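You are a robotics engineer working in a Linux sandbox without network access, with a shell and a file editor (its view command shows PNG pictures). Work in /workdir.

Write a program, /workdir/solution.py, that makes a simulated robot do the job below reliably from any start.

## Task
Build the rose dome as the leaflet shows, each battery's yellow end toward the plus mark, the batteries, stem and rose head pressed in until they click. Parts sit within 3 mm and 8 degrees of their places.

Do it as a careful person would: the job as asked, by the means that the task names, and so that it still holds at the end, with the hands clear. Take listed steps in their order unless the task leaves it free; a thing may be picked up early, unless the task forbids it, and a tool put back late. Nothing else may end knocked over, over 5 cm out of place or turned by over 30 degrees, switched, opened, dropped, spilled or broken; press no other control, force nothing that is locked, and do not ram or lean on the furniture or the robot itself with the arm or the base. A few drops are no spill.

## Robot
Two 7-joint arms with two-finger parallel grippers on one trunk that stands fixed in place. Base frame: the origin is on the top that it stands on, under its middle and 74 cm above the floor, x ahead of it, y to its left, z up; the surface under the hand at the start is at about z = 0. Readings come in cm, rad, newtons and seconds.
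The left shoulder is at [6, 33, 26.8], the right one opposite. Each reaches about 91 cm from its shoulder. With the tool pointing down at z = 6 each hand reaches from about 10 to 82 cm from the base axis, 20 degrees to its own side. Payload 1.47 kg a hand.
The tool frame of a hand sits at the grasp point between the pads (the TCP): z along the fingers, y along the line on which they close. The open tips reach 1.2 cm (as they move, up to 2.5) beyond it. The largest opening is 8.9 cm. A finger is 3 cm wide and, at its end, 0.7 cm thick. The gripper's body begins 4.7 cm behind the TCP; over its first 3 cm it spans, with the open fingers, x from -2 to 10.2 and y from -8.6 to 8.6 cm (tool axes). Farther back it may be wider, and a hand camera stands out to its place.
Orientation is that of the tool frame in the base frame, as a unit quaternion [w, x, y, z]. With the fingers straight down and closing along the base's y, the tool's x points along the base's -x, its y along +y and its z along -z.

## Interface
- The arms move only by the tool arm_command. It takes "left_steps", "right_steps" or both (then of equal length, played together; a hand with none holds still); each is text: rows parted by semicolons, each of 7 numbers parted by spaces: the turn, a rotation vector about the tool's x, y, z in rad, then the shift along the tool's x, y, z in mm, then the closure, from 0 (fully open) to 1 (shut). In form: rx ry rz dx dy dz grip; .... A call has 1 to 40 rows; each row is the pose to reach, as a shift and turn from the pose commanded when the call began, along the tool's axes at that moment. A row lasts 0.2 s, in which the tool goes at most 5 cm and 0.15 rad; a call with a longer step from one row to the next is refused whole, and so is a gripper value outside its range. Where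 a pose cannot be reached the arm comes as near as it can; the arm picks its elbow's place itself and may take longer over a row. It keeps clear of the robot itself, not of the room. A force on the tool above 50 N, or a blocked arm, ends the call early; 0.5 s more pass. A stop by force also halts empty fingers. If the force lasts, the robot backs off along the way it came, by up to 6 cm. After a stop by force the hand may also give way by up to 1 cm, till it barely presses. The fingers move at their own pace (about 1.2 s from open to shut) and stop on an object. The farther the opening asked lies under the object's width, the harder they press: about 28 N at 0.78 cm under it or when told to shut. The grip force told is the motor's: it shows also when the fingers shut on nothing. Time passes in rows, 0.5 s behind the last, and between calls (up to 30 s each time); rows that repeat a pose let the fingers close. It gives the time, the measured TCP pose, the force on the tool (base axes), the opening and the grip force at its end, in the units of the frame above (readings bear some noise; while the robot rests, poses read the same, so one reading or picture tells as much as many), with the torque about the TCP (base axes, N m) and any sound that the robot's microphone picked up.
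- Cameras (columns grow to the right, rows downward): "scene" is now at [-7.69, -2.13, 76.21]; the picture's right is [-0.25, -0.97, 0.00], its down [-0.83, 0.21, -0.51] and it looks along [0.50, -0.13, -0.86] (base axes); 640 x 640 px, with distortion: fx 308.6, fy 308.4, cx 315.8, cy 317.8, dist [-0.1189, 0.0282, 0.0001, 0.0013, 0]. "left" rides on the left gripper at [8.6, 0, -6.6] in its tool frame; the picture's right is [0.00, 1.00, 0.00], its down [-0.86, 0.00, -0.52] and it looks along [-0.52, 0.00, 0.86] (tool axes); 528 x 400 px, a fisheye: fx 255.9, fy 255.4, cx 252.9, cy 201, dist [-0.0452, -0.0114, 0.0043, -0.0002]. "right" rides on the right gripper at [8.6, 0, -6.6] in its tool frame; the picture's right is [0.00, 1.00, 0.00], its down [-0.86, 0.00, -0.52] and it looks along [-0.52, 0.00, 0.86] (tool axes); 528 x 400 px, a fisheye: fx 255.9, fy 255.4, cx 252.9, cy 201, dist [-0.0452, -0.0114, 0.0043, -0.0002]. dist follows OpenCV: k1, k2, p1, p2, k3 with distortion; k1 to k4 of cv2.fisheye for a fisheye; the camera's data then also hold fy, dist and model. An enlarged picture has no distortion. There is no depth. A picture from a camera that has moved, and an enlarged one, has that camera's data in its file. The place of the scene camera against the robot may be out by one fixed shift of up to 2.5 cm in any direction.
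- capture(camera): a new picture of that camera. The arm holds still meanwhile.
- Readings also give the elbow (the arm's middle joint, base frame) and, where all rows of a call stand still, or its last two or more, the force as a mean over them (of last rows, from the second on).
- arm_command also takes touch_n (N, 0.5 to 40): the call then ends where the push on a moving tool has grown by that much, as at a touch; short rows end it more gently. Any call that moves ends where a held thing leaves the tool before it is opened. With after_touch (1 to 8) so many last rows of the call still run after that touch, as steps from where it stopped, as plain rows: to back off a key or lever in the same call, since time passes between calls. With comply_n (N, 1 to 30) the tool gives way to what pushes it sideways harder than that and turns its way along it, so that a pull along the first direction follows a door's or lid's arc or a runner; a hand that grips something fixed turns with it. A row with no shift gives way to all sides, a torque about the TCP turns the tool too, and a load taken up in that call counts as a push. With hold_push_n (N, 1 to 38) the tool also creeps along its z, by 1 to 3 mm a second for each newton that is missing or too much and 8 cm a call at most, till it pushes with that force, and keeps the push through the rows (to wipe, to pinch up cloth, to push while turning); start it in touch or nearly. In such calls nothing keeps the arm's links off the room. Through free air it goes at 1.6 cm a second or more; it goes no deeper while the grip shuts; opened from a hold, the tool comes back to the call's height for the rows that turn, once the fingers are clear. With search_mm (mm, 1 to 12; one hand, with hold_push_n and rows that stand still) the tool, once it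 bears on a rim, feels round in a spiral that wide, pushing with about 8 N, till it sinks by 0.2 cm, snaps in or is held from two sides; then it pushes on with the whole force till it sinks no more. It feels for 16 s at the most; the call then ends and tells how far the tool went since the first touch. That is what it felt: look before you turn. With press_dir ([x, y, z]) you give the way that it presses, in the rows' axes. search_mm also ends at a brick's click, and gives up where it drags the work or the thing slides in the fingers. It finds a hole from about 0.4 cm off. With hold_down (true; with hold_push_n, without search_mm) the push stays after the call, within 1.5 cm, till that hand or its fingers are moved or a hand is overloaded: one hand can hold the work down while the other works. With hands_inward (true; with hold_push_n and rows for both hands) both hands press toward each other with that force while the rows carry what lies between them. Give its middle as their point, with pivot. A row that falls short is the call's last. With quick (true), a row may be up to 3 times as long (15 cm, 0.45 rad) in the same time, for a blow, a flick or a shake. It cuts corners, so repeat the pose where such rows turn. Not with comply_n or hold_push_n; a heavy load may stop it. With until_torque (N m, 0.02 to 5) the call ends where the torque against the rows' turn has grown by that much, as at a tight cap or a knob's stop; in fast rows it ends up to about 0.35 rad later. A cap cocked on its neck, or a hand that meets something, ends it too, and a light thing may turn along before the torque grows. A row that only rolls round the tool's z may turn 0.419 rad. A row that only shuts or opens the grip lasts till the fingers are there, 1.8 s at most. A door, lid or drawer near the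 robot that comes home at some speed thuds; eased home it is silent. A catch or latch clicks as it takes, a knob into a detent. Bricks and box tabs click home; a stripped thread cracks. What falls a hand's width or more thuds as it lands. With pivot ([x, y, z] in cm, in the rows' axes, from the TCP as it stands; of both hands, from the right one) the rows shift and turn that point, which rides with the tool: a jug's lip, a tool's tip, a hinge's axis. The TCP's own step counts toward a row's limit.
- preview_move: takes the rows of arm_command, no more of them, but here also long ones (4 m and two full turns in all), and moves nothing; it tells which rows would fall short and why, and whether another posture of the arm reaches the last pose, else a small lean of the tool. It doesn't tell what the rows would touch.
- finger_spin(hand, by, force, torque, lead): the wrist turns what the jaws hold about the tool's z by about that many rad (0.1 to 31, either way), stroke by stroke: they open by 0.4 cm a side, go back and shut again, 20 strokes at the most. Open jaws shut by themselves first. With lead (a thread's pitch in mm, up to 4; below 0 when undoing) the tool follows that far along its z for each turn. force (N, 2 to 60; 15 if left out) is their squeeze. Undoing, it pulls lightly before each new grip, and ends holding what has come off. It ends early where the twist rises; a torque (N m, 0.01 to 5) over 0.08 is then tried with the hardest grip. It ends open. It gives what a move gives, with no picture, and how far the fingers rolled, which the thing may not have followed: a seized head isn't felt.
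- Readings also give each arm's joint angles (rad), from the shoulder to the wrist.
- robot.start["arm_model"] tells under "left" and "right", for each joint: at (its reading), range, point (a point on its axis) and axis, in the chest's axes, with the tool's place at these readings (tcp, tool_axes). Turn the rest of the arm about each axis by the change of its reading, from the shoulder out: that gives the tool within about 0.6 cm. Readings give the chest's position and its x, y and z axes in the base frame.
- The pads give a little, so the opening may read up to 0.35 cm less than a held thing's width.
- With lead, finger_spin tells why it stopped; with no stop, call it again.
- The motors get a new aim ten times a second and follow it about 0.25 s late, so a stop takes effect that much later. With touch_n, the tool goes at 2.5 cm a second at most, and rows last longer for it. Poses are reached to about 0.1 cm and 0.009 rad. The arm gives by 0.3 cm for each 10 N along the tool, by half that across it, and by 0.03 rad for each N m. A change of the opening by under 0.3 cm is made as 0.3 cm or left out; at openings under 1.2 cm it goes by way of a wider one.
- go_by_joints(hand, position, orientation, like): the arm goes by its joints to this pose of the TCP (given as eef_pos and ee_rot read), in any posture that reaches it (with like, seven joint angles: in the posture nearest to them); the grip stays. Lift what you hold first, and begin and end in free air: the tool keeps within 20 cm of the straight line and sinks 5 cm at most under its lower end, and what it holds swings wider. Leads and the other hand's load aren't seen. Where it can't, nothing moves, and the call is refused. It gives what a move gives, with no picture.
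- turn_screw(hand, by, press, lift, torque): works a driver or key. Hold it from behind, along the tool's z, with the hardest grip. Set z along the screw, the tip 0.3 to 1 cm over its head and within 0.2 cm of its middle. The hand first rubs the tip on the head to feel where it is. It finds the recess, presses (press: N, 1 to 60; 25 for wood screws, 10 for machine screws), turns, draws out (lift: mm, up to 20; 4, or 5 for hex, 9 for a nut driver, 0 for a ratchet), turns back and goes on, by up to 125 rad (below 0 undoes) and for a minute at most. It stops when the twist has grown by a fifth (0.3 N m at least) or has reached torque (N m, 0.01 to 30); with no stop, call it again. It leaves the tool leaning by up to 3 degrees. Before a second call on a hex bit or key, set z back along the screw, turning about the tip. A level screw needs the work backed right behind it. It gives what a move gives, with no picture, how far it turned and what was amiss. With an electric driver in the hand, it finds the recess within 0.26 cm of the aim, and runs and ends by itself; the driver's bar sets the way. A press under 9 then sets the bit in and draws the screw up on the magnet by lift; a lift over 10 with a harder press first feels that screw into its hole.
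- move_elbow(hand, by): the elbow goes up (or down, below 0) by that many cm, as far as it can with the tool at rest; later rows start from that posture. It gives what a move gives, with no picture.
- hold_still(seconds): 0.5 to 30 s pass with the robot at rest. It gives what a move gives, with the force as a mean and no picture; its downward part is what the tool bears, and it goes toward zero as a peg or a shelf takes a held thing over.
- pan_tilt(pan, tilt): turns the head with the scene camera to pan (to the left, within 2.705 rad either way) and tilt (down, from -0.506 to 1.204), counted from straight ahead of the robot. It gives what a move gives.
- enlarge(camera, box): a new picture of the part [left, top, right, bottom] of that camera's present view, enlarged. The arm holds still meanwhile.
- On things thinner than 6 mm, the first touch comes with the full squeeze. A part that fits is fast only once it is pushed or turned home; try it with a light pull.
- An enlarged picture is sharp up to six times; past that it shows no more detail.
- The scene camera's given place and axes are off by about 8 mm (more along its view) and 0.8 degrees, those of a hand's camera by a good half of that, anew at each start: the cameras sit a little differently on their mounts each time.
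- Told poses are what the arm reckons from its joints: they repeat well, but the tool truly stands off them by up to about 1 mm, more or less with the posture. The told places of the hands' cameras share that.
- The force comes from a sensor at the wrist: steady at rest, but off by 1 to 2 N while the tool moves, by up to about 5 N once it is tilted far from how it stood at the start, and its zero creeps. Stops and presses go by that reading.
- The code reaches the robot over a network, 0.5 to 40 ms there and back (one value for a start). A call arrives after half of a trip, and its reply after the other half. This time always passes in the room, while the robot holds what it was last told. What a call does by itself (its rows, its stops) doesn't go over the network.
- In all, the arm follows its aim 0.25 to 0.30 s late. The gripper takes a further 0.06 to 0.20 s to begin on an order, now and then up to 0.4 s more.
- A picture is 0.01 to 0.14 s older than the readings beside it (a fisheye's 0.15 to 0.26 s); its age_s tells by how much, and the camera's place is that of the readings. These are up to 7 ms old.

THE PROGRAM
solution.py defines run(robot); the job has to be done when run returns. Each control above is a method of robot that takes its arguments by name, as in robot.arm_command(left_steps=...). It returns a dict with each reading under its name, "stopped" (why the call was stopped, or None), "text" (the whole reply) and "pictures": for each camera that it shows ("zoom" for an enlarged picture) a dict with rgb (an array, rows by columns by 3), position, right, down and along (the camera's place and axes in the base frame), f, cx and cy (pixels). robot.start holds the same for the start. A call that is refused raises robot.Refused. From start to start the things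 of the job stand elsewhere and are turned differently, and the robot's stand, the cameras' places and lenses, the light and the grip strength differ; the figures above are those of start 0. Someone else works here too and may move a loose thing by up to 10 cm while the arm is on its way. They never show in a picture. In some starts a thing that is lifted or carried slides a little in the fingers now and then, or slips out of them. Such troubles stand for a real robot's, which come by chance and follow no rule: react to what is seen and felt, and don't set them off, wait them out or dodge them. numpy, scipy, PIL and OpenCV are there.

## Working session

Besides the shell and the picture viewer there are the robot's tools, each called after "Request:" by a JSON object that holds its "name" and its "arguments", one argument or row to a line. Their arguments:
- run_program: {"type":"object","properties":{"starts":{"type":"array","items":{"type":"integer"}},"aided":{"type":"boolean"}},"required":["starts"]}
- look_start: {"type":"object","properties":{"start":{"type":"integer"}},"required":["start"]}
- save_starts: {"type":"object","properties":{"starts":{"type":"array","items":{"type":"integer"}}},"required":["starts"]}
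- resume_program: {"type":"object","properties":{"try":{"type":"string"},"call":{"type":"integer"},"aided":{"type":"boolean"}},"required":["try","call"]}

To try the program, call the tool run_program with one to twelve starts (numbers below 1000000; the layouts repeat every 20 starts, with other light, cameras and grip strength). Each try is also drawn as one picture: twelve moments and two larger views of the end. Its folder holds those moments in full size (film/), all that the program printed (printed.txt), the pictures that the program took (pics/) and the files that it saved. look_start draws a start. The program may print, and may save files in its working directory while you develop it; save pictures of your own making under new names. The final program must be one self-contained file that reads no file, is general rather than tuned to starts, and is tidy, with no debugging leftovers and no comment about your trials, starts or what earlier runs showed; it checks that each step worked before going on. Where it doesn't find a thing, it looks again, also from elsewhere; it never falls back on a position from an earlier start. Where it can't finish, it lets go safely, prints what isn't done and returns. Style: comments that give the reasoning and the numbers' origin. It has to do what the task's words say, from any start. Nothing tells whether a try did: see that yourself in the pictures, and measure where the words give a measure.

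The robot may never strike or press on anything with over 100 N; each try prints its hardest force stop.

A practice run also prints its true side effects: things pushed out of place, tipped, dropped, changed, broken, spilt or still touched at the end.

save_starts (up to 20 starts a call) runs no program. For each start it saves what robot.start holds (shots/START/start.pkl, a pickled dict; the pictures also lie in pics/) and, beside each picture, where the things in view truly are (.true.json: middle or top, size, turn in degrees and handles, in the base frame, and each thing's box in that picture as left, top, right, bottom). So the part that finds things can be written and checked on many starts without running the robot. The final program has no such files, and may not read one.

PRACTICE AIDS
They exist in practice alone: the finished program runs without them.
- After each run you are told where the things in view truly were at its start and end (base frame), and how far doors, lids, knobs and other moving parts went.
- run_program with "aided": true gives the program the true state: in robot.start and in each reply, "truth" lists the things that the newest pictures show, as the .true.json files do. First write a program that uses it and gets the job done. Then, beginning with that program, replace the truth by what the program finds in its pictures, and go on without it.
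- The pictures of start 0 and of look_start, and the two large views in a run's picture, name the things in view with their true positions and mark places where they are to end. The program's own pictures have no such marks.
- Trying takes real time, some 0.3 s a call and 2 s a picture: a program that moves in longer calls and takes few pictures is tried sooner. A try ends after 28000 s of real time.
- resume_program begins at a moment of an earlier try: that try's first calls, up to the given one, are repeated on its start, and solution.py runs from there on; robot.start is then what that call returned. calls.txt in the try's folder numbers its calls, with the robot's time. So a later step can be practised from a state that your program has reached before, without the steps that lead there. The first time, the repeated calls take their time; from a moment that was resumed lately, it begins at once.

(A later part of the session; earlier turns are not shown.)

```bash
cd /workdir && cat dev/f_table.py dev/g_cell.py
```

```text
# ---------------------------------------------------------------- what is known of the table

# The top, the wall behind it, and the mast of the scene camera: foot, neck, bar and leaning post.
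ROOM = [lambda points: points[..., 2], lambda points: 76 - points[..., 0],
        cylinder([0, 0], 5, 4.5), cylinder([0, 0], 3.5, 8), block(Pose([-1, 0, 8.7]), np.array([7, 1.8, 1.2])),
        block(Pose([-9.5, 0, 45], rot(-0.26 * Y)), np.array([1.2, 1, 37]))]
FEET = np.array([[6, 33], [6, -33], [0, 0]])   # of the arms and of the mast


def unseen(points):
    """While the tall things are not found, they may be anywhere but right at the arms' feet."""
    at_foot = length(points[..., None, :2] - FEET[:2]).min(-1) < 15
    return np.where(at_foot, 50.0, points[..., 2] - LEAFLET_TOP - 0.5)


def clutter(leaflet_y, points):
    """Other things stand in the table's far corners and on desks beside it.

    The table is 128 cm wide, with the leaflet near its middle.
    """
    x, y, z = points[..., 0], points[..., 1] - leaflet_y, points[..., 2]
    corners = np.maximum.reduce([63.5 - x, 44 - np.abs(y - 10), z - 12])
    return np.minimum(corners, np.maximum(72 - np.abs(y - 4), z - 22))


class Table:
    """The things and where they were last seen."""

    def __init__(self):
        self.leaflet, self.boards, self.base, self.parts = Leaflet(), make_boards(), Base(), make_parts()
        self.cover, self.ring, self.stem = self.parts[2:5]
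        self.leaves, self.rose, self.dome = self.parts[5:8], *self.parts[8:10]
        # Plain shapes are looked for last, when the others have claimed their places.
        self.things = [self.leaflet, *self.boards, self.base]
        self.things += [self.parts[i] for i in (2, 8, 9, 10, 0, 1, 5, 6, 3, 7, 4)]
        self.blind = True     # a tall thing may stand anywhere
        self.base_yaw = 0.0   # kept for when the cover hides the marks that show it

    def built(self):
        return [self.base] + [part for part in self.parts if part.seat is not None]

    def obstacles(self, ignore=()):
        known = [thing for thing in self.things if thing.pose and thing not in ignore]
        return (ROOM + [partial(clutter, self.leaflet.last_place[1])] + [unseen] * self.blind
                + [distance for thing in known for distance in thing.obstacles()])

    def record(self, thing, pose):
        """Note a thing's pose; what is built into the base goes with the base."""
        thing.pose = pose
        if pose:
            thing.last_place = thing.place
        if thing is self.base:
            self.base_yaw = pose.yaw if pose else self.base_yaw
            for part in self.built()[1:]:
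                part.pose = pose and pose * part.seat
        board = self.boards[0]
        if thing is self.stem and pose and board.pose and board.pose.inverse()(pose.p)[0] > 0:
            board.pose = board.pose * upright([0, 0, 0], np.pi)   # the stem tells its ends apart

    def on_base(self, thing):
        return bool(self.base.pose and length((thing.place - self.base.place)[:2]) < 4)

    def floor(self, p):
        """The height of what a thing at p stands on."""
        tops = [board.half[2] for board in self.boards
                if board.pose and (np.abs(board.pose.inverse()(p))[:2] < board.half[:2]).all()]
        if self.base.pose:
            out = length((p - self.base.place)[:2])
            steps = (PLINTH_R, PLINTH_TOP), (5.3, DECK + 2.4 * bool(self.cover.seat))
            tops += [top for radius, top in steps if out < radius]
        return max(tops, default=0.0)

    def plausible(self, thing, p, view=None):
        """False out of reach, where it was looked for in vain, and behind the leaflet, which shows the parts too."""
        if not -5 < p[0] < 75.5 or length(p[:2] - FEET).min() < 7:
            return False
        if sum(length((p - miss)[:2]) < 1.5 for miss in thing.misses) > 1:
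            return False
        if thing is self.leaflet:
            return p[0] > 35 and abs(p[1]) < 35
        if abs(p[1] - self.leaflet.last_place[1] - 4) > 66 or clutter(self.leaflet.last_place[1], p) < 0.5:
            return False
        if view is None or self.leaflet.pose is None:
            return True
        return self.leaflet.obstacles()[0](p + np.linspace(0.02, 1, 40)[:, None] * (view.camera.p - p)).min() > -0.3

    def vacant(self, thing, p):
        """Whether no other thing has been seen where this one would stand; only the base may have loose parts on it."""
        rivals = [self.cover, self.dome] if thing is self.base else self.things
        return not any(other is not thing and other.pose and other.seat is None and other.core and thing.core
                       and length((other.place - p)[:2]) < other.core + thing.core - 0.5 for other in rivals)

    def strays(self, part, view):
        """The places of patches of the part's colour that no other part explains."""
        tint = view.shades @ part.tint
        table = cv2.resize(ndimage.median_filter(tint[4::8, 4::8], 17), tint.shape[::-1])   # the light is uneven
        marked = np.uint8(ndimage.binary_opening(tint - table > 0.3))
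        for other in self.parts:
            if other is not part and other.pose and not other.clear and (other.tint is part.tint or other is self.rose):
                for *middle, radius in other.spheres(other.pose):
                    at = view.pixels(np.array(middle))
                    cv2.circle(marked, (int(at[0]), int(at[1])), int((radius + 0.8) * view.scale(middle)), 0, -1)
        _, _, stats, middles = cv2.connectedComponentsWithStats(cv2.dilate(marked, np.ones((3, 3))))
        # Lying on edge it shows about a tenth of the disc that it would fill.
        disc, places = np.pi * (part.solid[:, 3] + length(part.solid[:, :3] - part.solid[:, :3].mean(0))).max() ** 2, []
        for area, ray in zip(stats[1:, cv2.CC_STAT_AREA], view.rays(middles[1:])):
            place = view.camera.p
            for height in (1.0, None):
                place = view.camera.p + ray * ((height or self.floor(place) + 1) - view.camera.p[2]) / ray[2]
            share = area / view.scale(place) ** 2 / disc
            if 0.04 < share < 1.5 and view.shows(place) and self.plausible(part, place, view):
                places.append(place)
        return places

    def looks(self, thing):
        """The thing as it shows from above at this stage of the build."""
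        if thing is self.base and self.cover.seat:
            return self.base.domed if self.dome.seat else self.base.covered
        return thing

    def spot(self, thing, views, near=None, radius=34.0, strict=1.0):
        """Scan the views for a thing, near a place or under each camera; records it if it is seen."""
        shown = self.looks(thing)
        plan = turned(Pose(thing.raised * UP), shown.plan)
        hits = [(score, pose, view) for view in views
                for pose, score in scan(view, plan, shown.yaws(), view.camera.p if near is None else near,
                                        radius, shown.pitch)
                if score > 0.6 * shown.sure and self.plausible(thing, pose.p, view) and self.vacant(thing, pose.p)]

        def merit(hit):
            """A second view that agrees settles close calls."""
            same = [score for score, pose, view in hits if view is not hit[2] and length(pose.p - hit[1].p) < 2.5]
            return hit[0] + 0.15 * max(same, default=0)
        sure = [hit for hit in hits if hit[0] >= strict * shown.sure]
        if not sure:
            return False
        _, pose, view = max(sure, key=merit)
        # On a board, it is nearer to the camera along the same line of sight.
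        higher = max(0, self.floor(pose.p) - thing.raised) if thing.core and thing is not self.base else 0
        sight = view.camera.p - pose.p - plan[:, 2].mean() * UP
        pose = pose.shifted(higher * sight / sight[2] + thing.raised * UP)
        self.record(thing, thing.from_scan(pose, view) if shown is thing else upright(pose.p, self.base_yaw))
        return True

    def refresh(self, view, things):
        """Bring up to date those things that the view should show; gives what is no longer to be seen."""
        missing = []
        for thing in things:
            if thing.pose and not thing.askew and (thing is self.base or self.vacant(thing, thing.place)):
                place = thing.place
                edges = upright(at_height(place, thing.raised), thing.pose.yaw)(self.looks(thing).plan[:, :3])
                if view.shows(edges).mean() > 0.85:
                    # Someone may have moved it by up to 10 cm; if not, a fainter trace in its place will do.
                    if not any(self.spot(thing, [view], place, *how) for how in ((2.5,), (13,), (1.5, 0.65))):
                        missing.append(thing)
                    elif length((thing.place - place)[:2]) > 1.5: log("MOVED", thing.name, place, thing.place)   #D
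        return missing

# ---------------------------------------------------------------- looking round

# From 55 cm up, seven pictures cover the top within the arms' reach: (hand, x, y).
SURVEY = [(0, 52, 36), (0, 26, 44), (0, 22, 8), (1, 46, -2), (1, 44, -36), (1, 24, -48), (1, 16, -14)]
# Views of the base that tell a camera's shift from its turn: (bearing, lean, distance, to the side).
CALIBRATION = [(-2, 0, 24, 0), (-1, -0.37, 22, 9), (0, 0, 30, -11), (0, 0.24, 20, 0), (1, -0.28, 26, -9), (2, 0, 22, 9)]
# Pairs of moves of the tool that give two views some 8 cm apart, with their costs; rolling needs the least room.
SIGHTS = [(Pose(a * Y), Pose(b * Y), cost)
          for a, b, cost in ((-4.5, 4.5, 0), (4.5, -4.5, 0), (7, 0, 1.5), (-7, 0, 1.5), (-2.5, 2.5, 3))]
SIGHTS.append((Pose(R=rot(-0.4 * UP)), Pose(R=rot(0.4 * UP)), 4))


class Cell(Table):
    """The two arms at the table, and how they look at it."""

    def __init__(self, robot):
        super().__init__()
        self.robot, self.last, self.clicks = robot, robot.start, 0
        self.calibrated = False
        self.hands = [Hand(self, "left"), Hand(self, "right")]

    def note(self, reply):
        """Take in the robot's reply; it may tell of a click, or that a part has slipped out."""
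        self.last = reply
        self.clicks += "snap" in str(reply.get("heard"))
        if reply.get("heard"): log("HEARD", reply["heard"])   #D
        for hand in self.hands:
            if hand.part and ("left the tool" in str(reply["stopped"]) or not hand.grips(hand.part)):
                log("SLIP", hand.part.name, hand.pose(hand.held.p), hand.gap, hand.reading("finger_force"), reply["stopped"])   #D
                part, hand.part, hand.aim = hand.part, None, hand.pose
                part.last_place = hand.pose((hand.held * Pose(part.middle)).p)
                raise Lost(part, "has slipped out of the fingers")

    def bumped(self, hand, how):
        """A hand has met something in free air. No hand goes down again till the tallest thing is found anew."""
        tall = self.base if self.dome.seat or not self.dome.pose else self.dome
        self.blind = True
        raise Lost(tall, f"may be what stopped the {hand.name} hand: {how}")

    def park(self, hand):
        """Out to its own side and high up, where it is in nobody's way."""
        place = np.array([-4, 74 * np.sign(hand.chain.shoulder[1]), 38])
        if length(hand.pose.p - place) > 5 and hand.go([[Pose(place, pointing_down(side))] for side in ROUND]) is None:
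            raise Trouble(f"the {hand.name} arm finds no way to the side")

    def overhead(self, hand, point, height=42.0):
        """Bring the camera over point, and the hand higher than any loose thing. False if it can't."""
        if self.blind:
            hand.rise(32)
        self.park(hand.other)
        R = pointing_down(0, -0.3)   # so the point lies clear of the fingers in the picture
        point = at_height(point, 0)
        tool = hand.vantage(Pose(point + height * UP - R @ hand.camera.p, R), point + beads(6, 2, 0, 12)[:, :3])
        side = heading(bearing(R[:, 0]))
        spins = [upright(point, turn) * Pose(-point) for turn in ROUND]
        for lower in (0, 4, 9, 15):
            for shifts in ([0], [7, -7], [14, -14]):
                ways = [[spin * tool.shifted(by * side - lower * UP)] for by in shifts for spin in spins]
                if hand.go(ways, need=1.5) is not None:
                    return True
        return False

    def survey_view(self, which, x, y):
        hand, point = self.hands[which], np.array([x, y, 0.0])
        views = [hand.shot(point, 31)] if self.overhead(hand, point, 55) else []
        if views and hand.mount.p.any(): show("find", views, [])   #D
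        return views

    def survey(self):
        """Find all things, and find out how the hands' cameras truly sit."""
        for hand in self.hands:
            hand.rise(38)
        views = [(self.hands[spot[0]], view) for spot in SURVEY for view in self.survey_view(*spot)]
        for thing in self.things:
            self.spot(thing, [view for _, view in views])
        for thing in (self.leaflet, self.dome, self.base):
            if thing.pose is None:
                self.find(thing)
        self.blind = False
        for hand in self.hands[::-1]:
            self.calibrate(hand)
        self.calibrated = True
        for hand, view in views:
            view.camera = view.told * hand.mount
        # Till now two views could disagree by so much that one battery passed for both.
        rough = {thing: thing.place for thing in self.things if thing.pose and thing is not self.base}
        for battery in self.parts[:2]:
            battery.pose = None
        for thing, near in rough.items():
            if not self.spot(thing, [view for _, view in views if view.shows(near)], near, 4, 0.8) and thing.rests:
                thing.pose = None
                self.spot(thing, [view for _, view in views])
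        log_things(self)   #D

    def views_round(self, near):
        """Views from over a place, then from all the survey's places, then from beside each of those."""
        spots = [(int(near[1] < 0), *near[:2])] + sorted(SURVEY, key=lambda spot: length(spot[1:] - near[:2]))
        return (self.survey_view(which, x + dx, y + dy) for dx, dy in ((0, 0), (7, -7)) for which, x, y in spots)

    def find(self, thing):
        """Look for a thing where it last was, and from there on everywhere."""
        log("FIND", thing.name)   #D
        self.record(thing, None)
        self.blind |= thing in (self.dome, self.base)
        if thing.rests and self.calibrated:
            self.pick_out(thing)
        else:
            any(self.spot(thing, views) for views in self.views_round(thing.last_place))
        if thing.pose is None:
            raise Trouble(f"the {thing.name} is nowhere to be seen")
        self.blind = not all(tall.pose for tall in (self.leaflet, self.dome, self.base))

    def leads(self, part, views, patches):
        """Where in the views a fallen part may lie, the likeliest place first. It rolls by up to about 35 cm."""
        near = part.last_place
        leads = [(length((place - near)[:2]), place) for view in views if patches for place in self.strays(part, view)]
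        leads += [(10.0, near)] * self.plausible(part, near)   # on the moss, green does not show
        if self.spot(part, views):
            leads.append((min(length((part.place - near)[:2]), 5.0), part.place))
        part.pose, part.last_place = None, near
        return [place for far, place in sorted(leads, key=lambda lead: lead[0]) if far < 35]

    def pick_out(self, part):
        """Look for a part that may have fallen, at up to eight places from close by, and record how it lies."""
        looked, pose, best = [], None, SEEN + 0.05
        self.mind_dome(self.hands[int(part.last_place[1] < 0)])
        for count, views in enumerate(self.views_round(part.last_place)):
            # Much else is as pale as the ring, so such patches only count once its shape has not shown anywhere.
            for place in self.leads(part, views, part is not self.ring or count > len(SURVEY)):
                # Another green thing may score up to 0.4; more than that is the part itself.
                if best < 0.45 and len(looked) < 8 and all(length((place - other)[:2]) > 2.5 for other in looked):
                    looked.append(place)
                    found, score = self.size_up(part, place)
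                    part.misses += [place] * ((score < SEEN) + (score < 0.2))
                    if score > best:
                        pose, best = found, score
            if pose or len(looked) == 8:
                break
        self.record(part, pose)
        if pose:
            part.misses = part.misses if best < 0.45 else []
            part.lies(self.base.place if self.on_base(part) else None)

    def size_up(self, part, place):
        """The pose in which the part best explains what is seen at a place from four sides, and its score."""
        place = at_height(place, self.floor(place))
        points, views = place + beads(5, 1, 0, 8)[:, :3], []
        for hand in self.hands[::1 if place[1] > 0 else -1]:
            hand.set_gap(7)
            sides = bearing(place - hand.chain.shoulder) + np.array([1, -1, 0, 2, -2, np.pi])
            for lean, side in product((0, 0.45, -0.6), sides):
                if len(views) < (2 if lean else 4):
                    views += self.sight(hand, Pose(place, pointing_down(side, lean)) * Pose(-9 * UP), points) or []
            if views:
                pose, score = part.gauge_resting(views, place)   #D
                show("rest_" + part.name, views, [(pose, part.outline)])   #D
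                log("size up", part.name, pose.p, "tilt %.0f score %.2f" % (np.degrees(pose.tilt), score))   #D
                return pose, score   #D
                return part.gauge_resting(views, place)   #F
        return None, 0.0

    def glance(self, hand, thing):
        """Look down on a thing and its neighbours before the hand goes among them."""
        place = thing.place
        hand = next((one for one in (hand, hand.other) if self.overhead(one, place)), None)
        if hand is None:
            raise Trouble(f"no hand finds a way over the {thing.name}")
        view = hand.shot(at_height(place, 0), 22)
        # Small things are easily mixed up as long as the cameras are not calibrated.
        missing = self.refresh(view, self.things[1:] if self.calibrated else [self.base, self.dome])
        show(f"glance_{thing.name}", view, [(t.pose, t.outline) for t in self.things if t.pose])   #D
        log("glance", thing.name, hand.name, thing.place, "missing", [t.name for t in missing])   #D
        if self.dome in missing or thing in missing:
            raise Lost(self.dome if self.dome in missing else thing)

    def mind_dome(self, hand):
        """The loose dome is tall enough for an arm to strike, so it is looked at anew before each trip down."""
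        if self.dome.pose and not self.dome.seat:
            self.glance(hand, self.dome)

    def own_fingers(self, hand):
        """A view of the fingertips, their edges in it, and the tool's pose that goes with the told camera."""
        hand.set_gap(1.5)
        hand.follow([self.backdrop(hand, hand.aim(2 * UP), 2.0)])
        view, outline = hand.shot(hand.pose(2 * UP), 3.0), tips_outline(hand.gap)
        view.tool = None   # so that the fingers don't count as hiding themselves
        tool = view.told * hand.camera.inverse()
        guesses = [tool.shifted(by * view.camera.axis) for by in np.linspace(-1.8, 1.8, 13)]
        seen, _ = fit([view], outline, search(view, outline, guesses, 1.8, view.camera.axis)[0], [0.5] * 3 + [0.02] * 3)
        *edges, weights = find_edges(view, seen, outline, 0.06)
        show("tips", view, [(seen, outline)])   #D
        return view, (*edges, weights * (weights.mean() > 0.85)), tool

    def calibrate(self, hand):
        """The camera's true mount, from six views of the base; done again if the base was moved meanwhile."""
        for _ in range(3):
            try:
                self.mind_dome(hand)
                self.glance(hand, self.base)
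            except Lost as lost:
                self.find(lost.thing)
            middle = self.base.pose(3 * UP)
            outward = bearing(middle - hand.chain.shoulder)
            views, poses = [], []
            self.park(hand.other)
            for side, lean, away, aside in CALIBRATION:
                ways, costs = [], []
                for turn, back, mirror in product((0, 0.3, -0.3, 0.6, -0.6, 1, -1), (0, 6, 12), (1, -1)):
                    R = pointing_down(outward + side + turn, lean)
                    ways.append([Pose(middle + R @ (mirror * aside * Y - hand.camera((away + back) * UP)), R)])
                    costs.append(3 * abs(turn) + 0.3 * back + 3 * (mirror < 0))
                # Things are known to about 2 cm so far.
                if hand.go(ways, costs, need=3.0) is not None:
                    view = hand.shot(middle, 6.5)
                    pose, score = locate([view], base_outline, [self.base.pose], 2.5, [1, 1, 1, 0.05, 0.05, 0.1])
                    if score > 0.5:
                        views.append(view)
                        poses.append(pose)
            self.overhead(hand, middle)
            if len(views) >= 4:
                found = [find_edges(view, pose, base_outline, 0.06) for view, pose in zip(views, poses)]
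                hand.camera.p = np.mean([view.tool.inverse()(view.told.p) for view in views], 0)
                tips, edges, tool = self.own_fingers(hand)
                mount, base = calibrate(views + [tips], found + [edges], poses[0], tool)
                m0, _ = calibrate(views + [tips], found + [(*edges[:3], 0 * edges[3])], poses[0], tool)   #D
                log("tips", hand.name, edges[3].mean().round(2), "free", [round(float(beside(tips, tool, edges, tips.told * m0)[i].mean()), 3) for i in (np.r_[0:8, 16:24], np.r_[8:16], np.r_[24:32])], m0.p)   #D
                misses = [length(view.pixels(pose(DECK * UP)) - view.pixels(base(DECK * UP), view.told * mount))
                          / view.scale(base.p) for view, pose in zip(views, poses)]
                log("mount", hand.name, mount.p, rotvec(mount.R), base.p, np.degrees(base.yaw).round(1), np.array(misses))   #D
                if max(misses) < 0.25:
                    hand.mount = mount
                    return self.record(self.base, base)
        raise Trouble(f"the {hand.name} camera does not get a steady view of the base")

    def sight(self, hand, near, points, then=(), touched=None):
        """Two pictures of points, from either side of the pose near; None if there is no room.

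        They are taken in a posture from which the hand can go on through the poses then, so
        that the arm's own errors are the same in looking and in working.
        """
        self.park(hand.other)
        # Leaning more than this, the camera would look level, into the clutter of the room.
        near = near * Pose(R=rot(max(0, np.arcsin(-near.R[2, 0]) - 0.45) * Y))
        for back in (0, 3, 8, 15):
            start = near.shifted(back * unit(UP - near.axis))
            pairs = [(start * a, start * b) for a, b, _ in SIGHTS]
            pairs = [(hand.vantage(a, points), hand.vantage(b, points)) for a, b in pairs] + pairs
            ways = [[a, a.toward(b, 0.5), b, *(b.toward(pose, 0.5) for pose in then[:1]), *then] for a, b in pairs]
            chosen = hand.go(ways, [cost + plain for plain in (0, 3) for _, _, cost in SIGHTS], touched=touched)
            if chosen is not None:
                views = [hand.shot(points, 1.3)]
                hand.glide(ways[chosen][2])
                return views + [hand.shot(points, 1.3)]
        return None

    def backdrop(self, hand, point, radius):
        """A pose near by in which the camera sees this part of the hand's load against the bare table."""
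        tool = hand.aim
        shifts = np.arange(0, 15.1, 2.5)[:, None] * heading(ROUND)[:, None]
        places = (tool.p + shifts).reshape(-1, 3)
        q, ok = hand.chain.solve(places, np.tile(tool.R, (len(places), 1, 1)), np.tile(hand.q, (len(places), 1)))
        ok &= (hand.room(q, hand.gap) > 1.5) & (np.abs(q - hand.q).max(1) < 0.8)
        eye = tool(hand.camera.p)
        farther = np.linspace(1.2, eye[2] / max(eye[2] - point[2], 2), 12)[:, None]
        cone = np.hstack([eye + farther * (point - eye), farther * radius])
        bare = room_left(cone + np.pad(places - tool.p, ((0, 0), (0, 1)))[:, None], self.obstacles()[2:])
        merit = np.minimum(bare, 0).reshape(len(ROUND), -1) - 0.1 * length(shifts)
        # A place counts only if those on the way to it are free as well.
        merit[:, 1:][~np.minimum.accumulate(ok.reshape(merit.shape)[:, 1:], 1)] = -np.inf
        return Pose(places[merit.argmax()], tool.R)
```

```bash
cd /workdir && cat dev/d_parts.py && sed -n 1,260p dev/e_things.py
```

```text
# ---------------------------------------------------------------- the parts' outlines

# Sizes are in cm, measured on the parts with the calibrated hand cameras. Each part's frame
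# has its origin in the middle of its foot and z up, as it stands in the finished dome.
DECK, POST_TOP, POST_R = 2.4, 6.4, 0.675   # base: its deck and the post in the middle
PLINTH_R, PLINTH_TOP = 7.37, 1.6           # its marble foot, on which the dome stands
MARK_X, MARK_R = 3.41, 1.065               # the plus mark lies toward +x, the minus toward -x
CRADLE_Y, CRADLE_Z = 2.9, 2.63             # the floors of the two battery cradles
CELL_R, CELL_HALF = 0.72, 2.47             # battery; its yellow end lies toward +x
STEM_R, PIN_R, STEM_LENGTH = 0.29, 0.33, 7.7
HUB_R, HUB_HOLE = 0.65, 0.35               # the tubes of the leaves and of the rose head
DOME_R, KNOB_R, KNOB_TOP, FLANGE = 6.05, 1.07, 20.8, 18.0
BOW_R = 1.49                               # the ring in the middle of the bow
BLOOM_Z, BLOOM_R = 4.2, 2.5                # the rose head's red ball
LEAFLET_BACK, LEAFLET_TOP = 14.3, 26.5     # its top edge, from its lower one


def base_outline(eye):
    rows = [rim(DECK, MARK_R, YELLOW, middle=(MARK_X, 0)), rim(DECK, MARK_R, GREEN, middle=(-MARK_X, 0)),
            rim(POST_TOP, POST_R, DARK, eye, -1, n=24), flanks(DECK + 0.5, POST_TOP, POST_R, DARK, eye)]
    for y in (CRADLE_Y, -CRADLE_Y):
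        for side in (1, -1):
            z = DECK if side * (eye[1] - y) > 0 else CRADLE_Z
            edge = y + side * 0.675
            rows.append(stroke((-1.3, edge, z), (1.3, edge, z), side * Y, DARK, 6))
    return np.vstack(rows)


def upright_battery(eye):
    """With its yellow end up; the colour changes 1 cm from the middle."""
    rows = [flanks(-CELL_HALF, 1.0, CELL_R, GREEN, eye), flanks(1.0, CELL_HALF, CELL_R, YELLOW, eye, 6)]
    for z, radius, out, cue in ((1.0, CELL_R, -1, YELLOW - GREEN), (-CELL_HALF, CELL_R - 0.04, -1, GREEN),
                                (CELL_HALF, CELL_R - 0.04, 1, YELLOW)):
        face_shows = z != 1.0 and out * (eye[2] - z) > 0   # the end faces are green
        edge = rim(z, radius, GREEN if face_shows else cue, at_height(eye, 0), -1 if face_shows else 1, n=16)
        edge[:, 6:9] = out * UP
        rows.append(edge)
    return np.vstack(rows)


battery_outline = moved(Pose(CELL_R * UP, rot(np.pi / 2 * Y)), upright_battery)


def mouth(z, way, radius, hole, cue, eye):
    """The open end of a tube at height z, facing up (way 1) or down: its hole, its lit face and its silhouette."""
    face_shows = way * (eye[2] - z) > 0
    edge = rim(z, radius, cue, eye, -1 if face_shows else 1, n=24)
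    edge[:, 8] = way
    if way * (eye[2] - z) < 0.2 * length(eye[:2]):
        return edge
    return np.vstack([rim(z, hole, DARK, n=24), rim(z, radius, BRIGHT, eye, 1, n=24), edge])


def tube(height, radius, hole, cue, eye):
    """A short upright tube, seen from any side."""
    # Through a wide hole one sees the edge of its far end against what lies behind.
    near, far = (height, 0) if eye[2] > height / 2 else (0, height)
    through = rim(far, hole, -cue, n=24)
    sights = through[:, :3] + (eye - through[:, :3]) * (near - far) / (eye[2] - far)
    return np.vstack([mouth(height, 1, radius, hole, cue, eye), mouth(0, -1, radius, hole, cue, eye),
                      through[length(sights[:, :2]) < hole - 0.15]])


def moss_outline(eye):
    """The cover's outer edge: all that shows of it when the rose stands over its collar."""
    return np.vstack([rim(2.35, 5.0, GREEN, eye, -1), rim(0, 5.22, GREEN, eye, 1)])


def cover_outline(eye):
    return np.vstack([mouth(4.0, 1, 1.21, 0.75, -YELLOW, eye), moss_outline(eye)])


def post_outline(eye):
    """The post's top, as it shows inside the cover's collar."""
    return np.vstack([rim(POST_TOP, 0.43, DARK, n=24), rim(POST_TOP, POST_R - 0.04, BRIGHT, n=24)])


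def ring_outline(eye):
    """The face that shows, with the lamps if that is the top. Seen edge on, light and shade may be any way round."""
    top, edge_on = eye[2] > 0.55, abs(eye[2]) < 0.5 * length(eye[:2])
    rows = [rim(1.1 * top, 2.2, ANY if edge_on else BRIGHT, n=32), rim(1.1 * top, 1.3, ANY if edge_on else DARK, n=24)]
    rows += [rim(1.1, 0.185, YELLOW, middle=1.755 * heading(k * TURN / 8), n=6) for k in range(8) if top]
    if edge_on:
        rows += [rim(1.1 - 1.1 * top, 2.2, ANY, eye, 1, n=32), flanks(0, 1.1, 2.2, ANY, eye, 4)]
    return np.vstack(rows)


def stem_outline(eye):
    return np.vstack([flanks(2.6, STEM_LENGTH - 0.2, STEM_R, GREEN, eye, 20),
                      rim(STEM_LENGTH - 0.05, STEM_R - 0.04, GREEN, eye, -1, n=16),
                      rim(2.0, HUB_R, GREEN, eye, -1, n=16), rim(1.6, HUB_R, GREEN, eye, 1, n=16)])


def shaft_outline(low, top, eye):
    """The bare end of the stem in the build, where it has all colours behind it."""
    return np.vstack([flanks(low, top - 0.1, STEM_R, ANY, eye, 14), rim(top - 0.05, STEM_R - 0.04, ANY, eye, -1, n=24)])


def stem_foot_outline(eye):
    """What shows of the stem below the fingers that hold it: its collar and the pin under that."""
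    collar = rim(1.6, HUB_R, GREEN, eye, 1, n=48)
    return np.vstack([flanks(0.1, 1.0, PIN_R, GREEN, eye), rim(0.02, PIN_R, GREEN, eye, 1, n=24),
                      collar[abs(collar[:, :3] @ unit(np.cross(eye, UP))) > PIN_R]])


def blades(corners, count, cue):
    """So many like leaves round the z axis; corners: one leaf's edge, anticlockwise."""
    rows = []
    for k in range(count):
        edge = np.transpose(corners) @ rot(k * TURN / count * UP).T
        rows += [stroke(a, b, unit(np.cross(b - a, UP)), cue, 2) for a, b in zip(edge, edge[1:])]
    return np.vstack(rows)


PAIR = blades([[0.89, 1.44, 2.23, 3.02, 3.81, 4.68, 3.81, 3.02, 2.23, 1.44, 0.89],
               [-0.53, -0.88, -1.08, -0.99, -0.62, 0.0, 0.9, 1.27, 1.44, 1.14, 0.68],
               [0.86, 1.25, 1.6, 1.51, 1.65, 1.5, 1.62, 1.71, 1.5, 1.12, 0.99]], 2, GREEN)
TRIO = blades([[0.8, 1.15, 1.65, 2.15, 2.65, 3.21, 2.65, 2.15, 1.65, 1.15, 0.8],
               [-0.21, -0.41, -0.58, -0.61, -0.47, -0.07, 0.71, 0.97, 0.98, 0.71, 0.38],
               [0.85, 1.19, 1.39, 1.38, 1.47, 1.25, 1.51, 1.48, 1.41, 1.13, 0.91]], 3, GREEN)
STAR = blades([[0.89, 1.25, 1.61, 1.91, 1.61, 1.25, 0.89],
               [-0.34, -0.39, -0.27, 0.0, 0.27, 0.39, 0.34],
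               [1.03, 1.12, 1.08, 1.02, 1.08, 1.12, 1.03]], 5, GREEN)
TAILS = turned(Pose(R=rot(np.radians(-50) * UP)), blades(
    [[1.6, 2.8, 3.7, 4.63, 4.62, 3.7, 2.8, 1.6], [-0.46, -0.59, -0.67, -0.75, 1.08, 0.84, 0.61, 0.33],
     [0.55, 0.53, 0.35, 0.16, 0.16, 0.35, 0.53, 0.55]], 2, RED))


def leaves_outline(edges, height, eye):
    return np.vstack([edges, tube(height, HUB_R, HUB_HOLE, GREEN, eye), flanks(0, 0.8, HUB_R, GREEN, eye, 4)])


def bow_outline(eye):
    """Its ring and two flat tails; the loops, along x, look different from every side."""
    return np.vstack([tube(1.39, BOW_R, 1.16, RED, eye), TAILS])


def socket_outline(eye):
    """The green tube under the rose head, seen from any side."""
    rows = [flanks(0, 1.1, HUB_R - 0.02, GREEN, eye), rim(0, HUB_R - 0.02, GREEN, eye, 1 if eye[2] > 0 else -1, n=24)]
    if eye[2] < -0.3 * length(eye[:2]):
        rows.append(rim(0, HUB_HOLE, DARK, n=12))
    return np.vstack(rows)


def past_post(rows, eye, radius, top):
    """The rows that an upright post on the axis does not hide."""
    way = eye - rows[:, :3]
    sights = rows[:, :3] + np.linspace(0, 1, 8)[:, None, None] * way * (top - rows[:, 2:3]) / way[:, 2:]
    return rows[length(sights[..., :2]).min(0) > radius + 0.08]


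def knob_outline(eye):
    """The gold knob on the dome, and its flange."""
    flange = np.vstack([rim(FLANGE, 1.7, YELLOW, eye, -1, n=48), rim(FLANGE - 0.4, 1.7, YELLOW, eye, 1, n=48)])
    return np.vstack([past_post(flange, eye, KNOB_R, KNOB_TOP), rim(KNOB_TOP - 0.05, 0.95, YELLOW, eye, -1, n=32),
                      flanks(KNOB_TOP - 1.1, KNOB_TOP - 0.4, KNOB_R, YELLOW, eye, 4)])


def band_outline(eye):
    """The dome's glass hardly shows; the gold band round its foot does."""
    return np.vstack([rim(0, DOME_R - 0.05, YELLOW + DARK, eye, 1, n=64),
                      rim(0.35, DOME_R, YELLOW + DARK, eye, -1, n=64)])


def near_arc(z, radius, cue, half, eye):
    """A level circle up to the angle half on either side of the eye; the dome's glass blurs the rest."""
    rows = rim(z, radius, cue, n=72)
    return rows[rows[:, 6:9] @ heading(bearing(eye)) > np.cos(half)]


plinth_outline = partial(near_arc, PLINTH_TOP, PLINTH_R, PAPER, 1.2)
dome_foot_outline = partial(near_arc, 0, DOME_R - 0.06, DARK, 0.9)   # on the marble its band is a dark line


def tips_outline(gap):
    """The ends and outer edges of the hand's own fingers, in the tool frame."""
    tip, outer = tip_reach(gap), gap / 2 + 0.73
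    rows = np.vstack([stroke((FINGER_HALF, outer - 0.4, tip), (FINGER_HALF, outer, tip), UP, DARK, 8),
                      stroke((FINGER_HALF, outer, tip), (FINGER_HALF, outer, tip - 1.5), Y, DARK, 8)])
    return lambda eye: np.vstack([rows, rows * ([1, -1, 1] * 3 + [1] * 3)])


def slab_outline(half_x, half_y, top):
    corners = [(half_x, -half_y, top), (half_x, half_y, top), (-half_x, half_y, top), (-half_x, -half_y, top)]
    corners = np.array(corners + corners[:1])
    edges = np.vstack([stroke(a, b, unit(np.cross(b - a, UP)), WOOD, 14) for a, b in zip(corners, corners[1:])])
    return lambda eye: edges


def leaflet_outline(eye):
    """Its sloping face: the lower edge runs along y through the origin, the top lies toward +x."""
    foot, top = np.array([0, 21, 0.1]), np.array([0.55 * LEAFLET_BACK, 21, 0.55 * LEAFLET_TOP])
    flip = np.array([1, -1, 1])
    return np.vstack([stroke(foot, foot * flip, -X, PAPER, 24), stroke(foot, top, Y, PAPER, 14),
                      stroke(foot * flip, top * flip, -Y, PAPER, 14)])


# ---------------------------------------------------------------- the things on the table

ABOVE = 100 * UP
SEEN = 0.3      # the share of an outline that has to be found for a thing to count as there
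FIXED = 0.002   # as a spread: this turn is not to be fitted


def by_hue(rows):
    """The same rows, deaf to brightness: shadows and black things then count for nothing."""
    cues = rows[:, 9:]
    tinted = np.ptp(cues, axis=1, keepdims=True) > 0
    return np.hstack([rows[:, :9], np.where(tinted, 1.5 * (cues - cues.mean(1, keepdims=True)), cues)])


def colourless(rows):
    """The same rows, for which any change of colour counts."""
    return rows * ([1] * 9 + [0] * 3)


def widened(rows, by):
    """The same rows, scanned with a longer step from inside to outside."""
    return rows * ([1] * 6 + [by] * 3 + [1] * 3)


def beads(radius, z, size, count, turn=0.0):
    """So many spheres of this size on a level circle."""
    middles = radius * heading(turn + np.arange(count) * TURN / count) + z * UP
    return np.column_stack([middles, np.full(count, size)])


def pole(heights, size):
    return np.array([(0, 0, z, size) for z in heights], float)


class Thing:
    """Something that is found from above and that the arms keep clear of."""

    middle = np.zeros(3)   # the point by which it is found, in its own frame
    raised = 0.0           # how high its foot is expected
    rests = ()             # the ways in which it may lie after a fall: (tilt, bearing of the tilt's axis) in degrees
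    askew = False          # it lies so that the scan does not know it

    def __init__(self, name, outline, solid, turns, core, sure, plan=None, pitch=0.25):
        self.name, self.outline = name, outline
        self.solid = np.vstack(solid)   # spheres that fill it
        self.top = (self.solid[:, 2] + self.solid[:, 3]).max()
        self.turns = turns              # how often it looks the same in a full turn; 0: round
        self.core = core                # radius of the patch of table that it has to itself
        self.sure = sure                # scan score from which it counts as seen
        self.plan = outline(ABOVE) if plan is None else plan   # what the scan looks for
        self.pitch = pitch              # the scan's cell
        self.pose = None                # unknown till it is seen, and while it is held
        self.seat = None                # its pose in the base's frame, once it is built in
        self.last_place = 30 * X        # where to begin looking for it
        self.misses = []                # places where a close look did not find it

    @property
    def place(self):
        return self.pose(self.middle)

    def yaws(self):
        """Steps that move its outer edge by under three scan cells."""
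        if not self.turns:
            return np.zeros(1)
        span = TURN / self.turns
        return np.linspace(0, span, int(span * length(self.plan[:, :2]).max() / (2.6 * self.pitch)) + 2)[:-1]

    def from_scan(self, pose, view):
        """Its pose, given where the scan found its plan; of like turns the one it had before."""
        if self.pose is None or self.turns == 1:
            return pose
        turn = wrap(pose.yaw - self.pose.yaw, TURN / self.turns) if self.turns else 0.0
        return upright(pose.p, self.pose.yaw + turn)

    def gauge(self, views, guess):
        """Its exact pose from close views, with the share of its outline that was seen there."""
        turns = np.linspace(-0.35, 0.35, 9) if self.turns else [0.0]
        return locate(views, self.outline, [guess * Pose(R=rot(turn * UP)) for turn in turns], 1.6,
                      [0.3, 0.3, 0.5, FIXED, FIXED, 0.1 if self.turns else FIXED])

    def spheres(self, pose):
        return placed(pose.p[None], pose.R[None], self.solid)[0]

    def lowest(self, pose):
        """The height of its underside."""
        return pose.p[2] if pose.tilt < 0.1 else (self.spheres(pose)[:, 2:] @ [1, -1]).min()

    def extent(self, pose):
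        """Points all over what is measured of it, by which a picture is framed."""
        return pose(all_round(self.outline))

    def obstacles(self):
        return [balls(self.spheres(self.pose))]


class Board(Thing):
    """A wooden plate; parts may lie on it."""

    def __init__(self, name, half, pegs, turns, sure, pitch):
        super().__init__(name, slab_outline(*half), pegs, turns, 0, sure, pitch=pitch)
        self.half = np.array(half)

    def from_scan(self, pose, view):
        """Fingers pass close by its edges and pegs, so the scan's coarse steps are not good enough."""
        pose = super().from_scan(pose, view)
        exact, score = fit([view], self.outline, pose, [0.4, 0.4, FIXED, FIXED, FIXED, 0.04], 0.8)
        return exact if score > 0.3 else pose

    def obstacles(self):
        return super().obstacles() + [block(self.pose, self.half)]


class Base(Thing):
    def __init__(self):
        cradles = [(x, y, 2.8, 1.0) for x in (-1.9, 0, 1.9) for y in (CRADLE_Y, -CRADLE_Y)]
        super().__init__("base", base_outline, [cradles, pole([3.0, 3.9, 4.8, 5.7], 0.72)], 1, 7.0, 0.72,
                         base_outline(ABOVE)[::2], 0.33)
        # What the scan sees of it when the cover hides its marks, and when the dome is on as well.
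        covered = np.vstack([rim(PLINTH_TOP, PLINTH_R, PAPER, n=48), by_hue(rim(DECK + 1.5, 5.2, GREEN))])
        knob = np.vstack([rim(PLINTH_TOP + FLANGE, 1.7, YELLOW, n=16), rim(PLINTH_TOP + KNOB_TOP, 1.0, YELLOW, n=8)])
        self.covered, self.domed = (Thing("base", None, self.solid, 0, 7.0, sure, plan, 0.33)
                                    for sure, plan in ((0.6, covered), (0.3, np.vstack([covered, knob]))))

    def from_scan(self, pose, view):
        """The parts are lined up with its marks, so the scan's steps of 10 degrees are not good enough."""
        exact, score = fit([view], base_outline, pose, [0.4, 0.4, FIXED, FIXED, FIXED, 0.15], 0.6)
        return exact if score > 0.3 else pose

    def obstacles(self):
        return super().obstacles() + [cylinder(self.pose.p, PLINTH_R, PLINTH_TOP), cylinder(self.pose.p, 5.3, DECK)]


class Leaflet(Thing):
    def __init__(self):
        super().__init__("leaflet", leaflet_outline, [pole([0], 0)], 1, 0, 0.45,
                         widened(leaflet_outline(ABOVE), 1.5), 0.5)

    def yaws(self):
        return np.radians(np.arange(-30, 31, 2.0))   # it stands facing the robot

    def obstacles(self):
        back, face = self.pose.inverse(), unit([-LEAFLET_TOP, 0, LEAFLET_BACK])

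        def distance(points):
            p = back(points)
            return np.maximum.reduce([p @ face, np.abs(p[..., 1]) - 21, p[..., 2] - LEAFLET_TOP, p[..., 0] - 19.3])
        return [distance]


# ---------------------------------------------------------------- the parts and their grips

ROUND = np.arange(16) * TURN / 16
LEANS = (0.0, 0.22, -0.22, 0.42, -0.42, 0.6, -0.6)
STANDING = 0.6   # up to this tilt a part stands on its foot


def grips(sides, leans, low, contact, width, across=0.0, ahead=0.0):
    """Grips from above, as (tool pose in the part's frame, cost), the camera toward each of sides.

    The fingers' lowest corner is at height low, and at height contact the pads' middle is on
    the part's axis, but for across (along the tool's y) and ahead (the axis toward the camera).
    """
    made = []
    for lean in leans:
        slope, rise = np.tan(abs(lean)) + 1e-9, contact - low
        covered = min(rise / slope, 2 * FINGER_HALF / np.cos(lean) - rise * slope)
        way = 1 if lean >= 0 else -1
        for side in sides:
            R = pointing_down(side, lean)
            corner = low * UP + (way * (covered - rise * slope) / 2 - ahead) * heading(side)
            made.append((Pose(corner + R @ [-way * FINGER_HALF, across, -tip_reach(width)], R),
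                         3 * abs(lean) + 8 * lean ** 2))
    return made


def along_leaves(count, leans, low, contact, width, across):
    """One pad on a leaf's tip, the other against the two leaves opposite."""
    leaves = np.arange(count) * TURN / count
    return [grip for way in (1, -1)
            for grip in grips(leaves + way * np.pi / 2, leans, low, contact, width, way * across)]


def from_below(ups, depth, width):
    """Grips that reach so far up from a part's foot and lean toward one of the sides that may then be turned up."""
    over = Pose(R=rot(np.pi * X))
    # Over the table the hand can lean by 0.65 rad toward its camera, and by 1.1 rad away from it.
    return [(over * grip, 25 * (2.2 - abs(lean) - (1.1 if lean > 0 else 0.65)))
            for lean in (1.1, 0.8, 0.65, 0.55, 0.4, -0.85, -1.0, -1.1, -1.4)
            for grip, _ in grips(np.pi * (lean < 0) - np.array(ups), [lean], -depth, -depth / 2, width)]


def from_beside(sides, leans, height, past, width):
    """Grips of a part that lies on one of its sides: they lean so far from its axis, toward the side that is up.

    The fingertips' corner that is farther from the part's foot is at this height of it, so far past its axis.
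    """
    made = []
    for lean in leans:
        for side in sides:
            R = pointing_down(side + np.pi * (lean < 0), lean)
            corner = height * UP - past * heading(side)
            made.append((Pose(corner + R @ [np.sign(lean) * FINGER_HALF, 0, -tip_reach(width)], R),
                         6 * abs(abs(lean) - 1.3)))
    return made


def lying(foot, axis):
    """The pose of a round part with this foot and axis, its x upward."""
    return Pose(foot, axes_from(axis, np.cross(axis, UP) + 1e-6 * Y))


class Part(Thing):
    """A thing that is built in: how it is gripped and where it goes."""

    click = False    # it has to be pressed home
    heavy = False    # it has to hang straight
    clear = False    # the camera sees through it
    green = False    # it is hard to tell from the green build behind it
    squeeze = 0.0    # the opening that is asked for to hold it
    pushes = 3, 6, 4, 9  # the forces with which it is helped onto its guide and along it
    slack = 0.4      # it is down when it bears within so much of its height
    play = 0.6       # seen farther from the axis, it is not on its guide
    seen = SEEN      # the share of its outline from which it counts as being the right way up
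    tint = GREEN     # how it stands out from the table
    overturned = None   # the hold by which it is turned over when it lies upside down
    sideways = None     # the hold by which it is built in straight from lying on its side

    def fitting(self, grips, widths, wide, height, lead, **traits):
        self.usual = grips, widths, wide
        self.hold_by(self.usual)
        self.loose = wide          # the opening with which the fingers leave it in the build
        self.height = height       # of its foot in the finished dome
        self.lead = lead           # how far above that it meets what guides it
        self.held_outline = self.outline
        self.fast = False          # whether it has clicked
        vars(self).update(traits)
        return self

    def hold_by(self, hold):
        """A hold: a list of grips, the least and greatest opening while they hold, and the opening before."""
        self.hold = self.grips, self.widths, self.wide = hold
        self.tries = np.zeros(len(self.grips))   # how often each grip has come to nothing

    def lies(self, post):
        """Choose the hold for the way it has come to lie; post: where the base is, if it lies on that."""
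        tilt = self.pose.tilt
        self.hold_by(tilt > 1.9 and self.overturned or tilt > STANDING and self.sideways or self.usual)
        if self.hold is self.sideways and not self.turns:
            self.pose = lying(self.pose.p, self.pose.axis)

    @property
    def askew(self):
        return self.pose.tilt > 0.25

    def gauge_resting(self, views, place):
        """Its pose near place, whichever way up it lies; it may also lean on something by some 25 degrees."""
        def attempt(tilt, bearing):
            rest = Pose(R=rot(np.radians(tilt) * heading(np.radians(bearing))))
            rest = rest.shifted(-at_height(rest(self.solid[:, :3].mean(0)), self.lowest(rest)))
            yaws = np.arange(0, TURN if tilt % 180 else TURN / (self.turns or 50), 0.13)
```

```bash
cd /workdir && ls runs/054_start2521/*.jpg | sed 's/.*\///' | tr '\n' ' '; echo; ls runs/054_start2530/*.jpg | sed 's/.*\///' | tr '\n' ' '
```

```text
s001_glance_dome.jpg s002_glance_base.jpg s003_tips.jpg s004_glance_dome.jpg s005_glance_base.jpg s006_tips.jpg s007_glance_dome.jpg s008_glance_battery.jpg s009_take_battery.jpg s010_glance_dome.jpg s011_find.jpg s012_rest_battery.jpg s013_glance_dome.jpg s014_glance_battery.jpg s015_take_battery.jpg s016_base.jpg s017_held_battery.jpg s018_base.jpg s019_inspect_battery.jpg s020_glance_base.jpg s021_glance_dome.jpg s022_glance_battery.jpg s023_take_battery.jpg s024_base.jpg s025_held_battery.jpg s026_base.jpg s027_inspect_battery.jpg s028_glance_base.jpg s029_glance_dome.jpg s030_glance_cover.jpg s031_take_cover.jpg s032_base.jpg s033_held_cover.jpg s034_base.jpg s035_inspect_cover.jpg s036_glance_base.jpg s037_glance_dome.jpg s038_glance_ring.jpg s039_take_ring.jpg s040_glance_dome.jpg s041_find.jpg s042_rest_ring.jpg s043_glance_dome.jpg s044_take_ring.jpg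 s045_glance_dome.jpg s046_find.jpg s047_rest_ring.jpg s048_find.jpg s049_find.jpg s050_find.jpg s051_find.jpg s052_find.jpg s053_find.jpg s054_find.jpg s055_find.jpg s056_find.jpg s057_find.jpg s058_rest_ring.jpg s059_find.jpg s060_rest_ring.jpg s061_rest_ring.jpg s062_find.jpg s063_rest_ring.jpg s064_find.jpg s065_find.jpg s066_find.jpg s067_glance_dome.jpg s068_find.jpg s069_find.jpg s070_find.jpg s071_find.jpg s072_find.jpg s073_find.jpg s074_find.jpg s075_find.jpg s076_find.jpg s077_find.jpg s078_find.jpg s079_rest_ring.jpg s080_rest_ring.jpg s081_find.jpg s082_find.jpg s083_find.jpg s084_find.jpg s085_find.jpg s086_glance_dome.jpg s087_find.jpg s088_find.jpg s089_find.jpg s090_find.jpg s091_find.jpg s092_find.jpg s093_find.jpg s094_find.jpg s095_find.jpg s096_glance_dome.jpg s097_find.jpg s098_find.jpg s099_find.jpg s100_find.jpg s101_find.jpg s102_find.jpg s103_find.jpg s104_find.jpg s105_find.jpg s106_rest_ring.jpg s107_find.jpg s108_find.jpg s109_find.jpg s110_rest_ring.jpg s111_find.jpg s112_find.jpg s113_find.jpg s114_find.jpg s115_glance_dome.jpg s116_find.jpg s117_find.jpg s118_find.jpg s119_find.jpg s120_find.jpg s121_find.jpg s122_find.jpg s123_find.jpg s124_find.jpg s125_find.jpg s126_find.jpg s127_find.jpg s128_find.jpg s129_find.jpg s130_find.jpg s131_find.jpg s132_glance_dome.jpg s133_find.jpg s134_find.jpg s135_find.jpg s136_find.jpg s137_find.jpg s138_find.jpg s139_find.jpg s140_find.jpg s141_find.jpg 
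s001_glance_dome.jpg s002_glance_base.jpg s003_tips.jpg s004_glance_dome.jpg s005_glance_base.jpg s006_tips.jpg s007_glance_dome.jpg s008_glance_battery.jpg s009_take_battery.jpg s010_base.jpg s011_held_battery.jpg s012_base.jpg s013_inspect_battery.jpg s014_glance_base.jpg s015_glance_dome.jpg s016_glance_battery.jpg s017_take_battery.jpg s018_base.jpg s019_held_battery.jpg s020_base.jpg s021_inspect_battery.jpg s022_glance_base.jpg s023_glance_dome.jpg s024_glance_cover.jpg s025_take_cover.jpg s026_base.jpg s027_held_cover.jpg s028_base.jpg s029_inspect_cover.jpg s030_glance_base.jpg s031_glance_dome.jpg s032_glance_ring.jpg s033_take_ring.jpg s034_glance_dome.jpg s035_find.jpg s036_rest_ring.jpg s037_glance_dome.jpg s038_take_ring.jpg s039_glance_dome.jpg s040_find.jpg s041_rest_ring.jpg s042_find.jpg s043_find.jpg s044_find.jpg s045_find.jpg s046_find.jpg s047_find.jpg s048_find.jpg s049_find.jpg s050_rest_ring.jpg s051_rest_ring.jpg s052_rest_ring.jpg s053_rest_ring.jpg s054_rest_ring.jpg s055_rest_ring.jpg s056_find.jpg s057_rest_ring.jpg s058_glance_dome.jpg s059_find.jpg s060_find.jpg s061_find.jpg s062_find.jpg s063_find.jpg s064_find.jpg s065_find.jpg s066_find.jpg s067_find.jpg s068_find.jpg s069_rest_ring.jpg s070_rest_ring.jpg s071_find.jpg s072_rest_ring.jpg s073_rest_ring.jpg s074_rest_ring.jpg s075_find.jpg s076_rest_ring.jpg s077_rest_ring.jpg s078_rest_ring.jpg s079_glance_dome.jpg s080_find.jpg s081_find.jpg s082_find.jpg s083_find.jpg s084_find.jpg s085_find.jpg s086_find.jpg s087_find.jpg s088_find.jpg s089_find.jpg s090_rest_ring.jpg s091_rest_ring.jpg s092_find.jpg s093_find.jpg s094_rest_ring.jpg s095_find.jpg s096_rest_ring.jpg s097_rest_ring.jpg s098_rest_ring.jpg s099_rest_ring.jpg s100_find.jpg s101_rest_ring.jpg s102_glance_dome.jpg s103_find.jpg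 s104_find.jpg s105_find.jpg s106_find.jpg s107_find.jpg s108_find.jpg s109_find.jpg s110_find.jpg s111_find.jpg s112_find.jpg s113_find.jpg s114_find.jpg s115_find.jpg s116_rest_ring.jpg s117_find.jpg s118_find.jpg s119_rest_ring.jpg s120_rest_ring.jpg s121_find.jpg s122_rest_ring.jpg s123_glance_dome.jpg s124_find.jpg s125_find.jpg s126_find.jpg s127_find.jpg s128_find.jpg s129_find.jpg s130_find.jpg s131_find.jpg s132_find.jpg s133_find.jpg s134_find.jpg s135_find.jpg s136_find.jpg s137_find.jpg s138_rest_ring.jpg s139_find.jpg s140_rest_ring.jpg s141_find.jpg s142_rest_ring.jpg s143_glance_dome.jpg s144_find.jpg s145_find.jpg s146_find.jpg s147_find.jpg s148_find.jpg s149_find.jpg s150_find.jpg s151_find.jpg s152_find.jpg s153_find.jpg s154_find.jpg s155_find.jpg s156_find.jpg s157_find.jpg s158_find.jpg s159_rest_ring.jpg s160_rest_ring.jpg s161_find.jpg s162_rest_ring.jpg 
```

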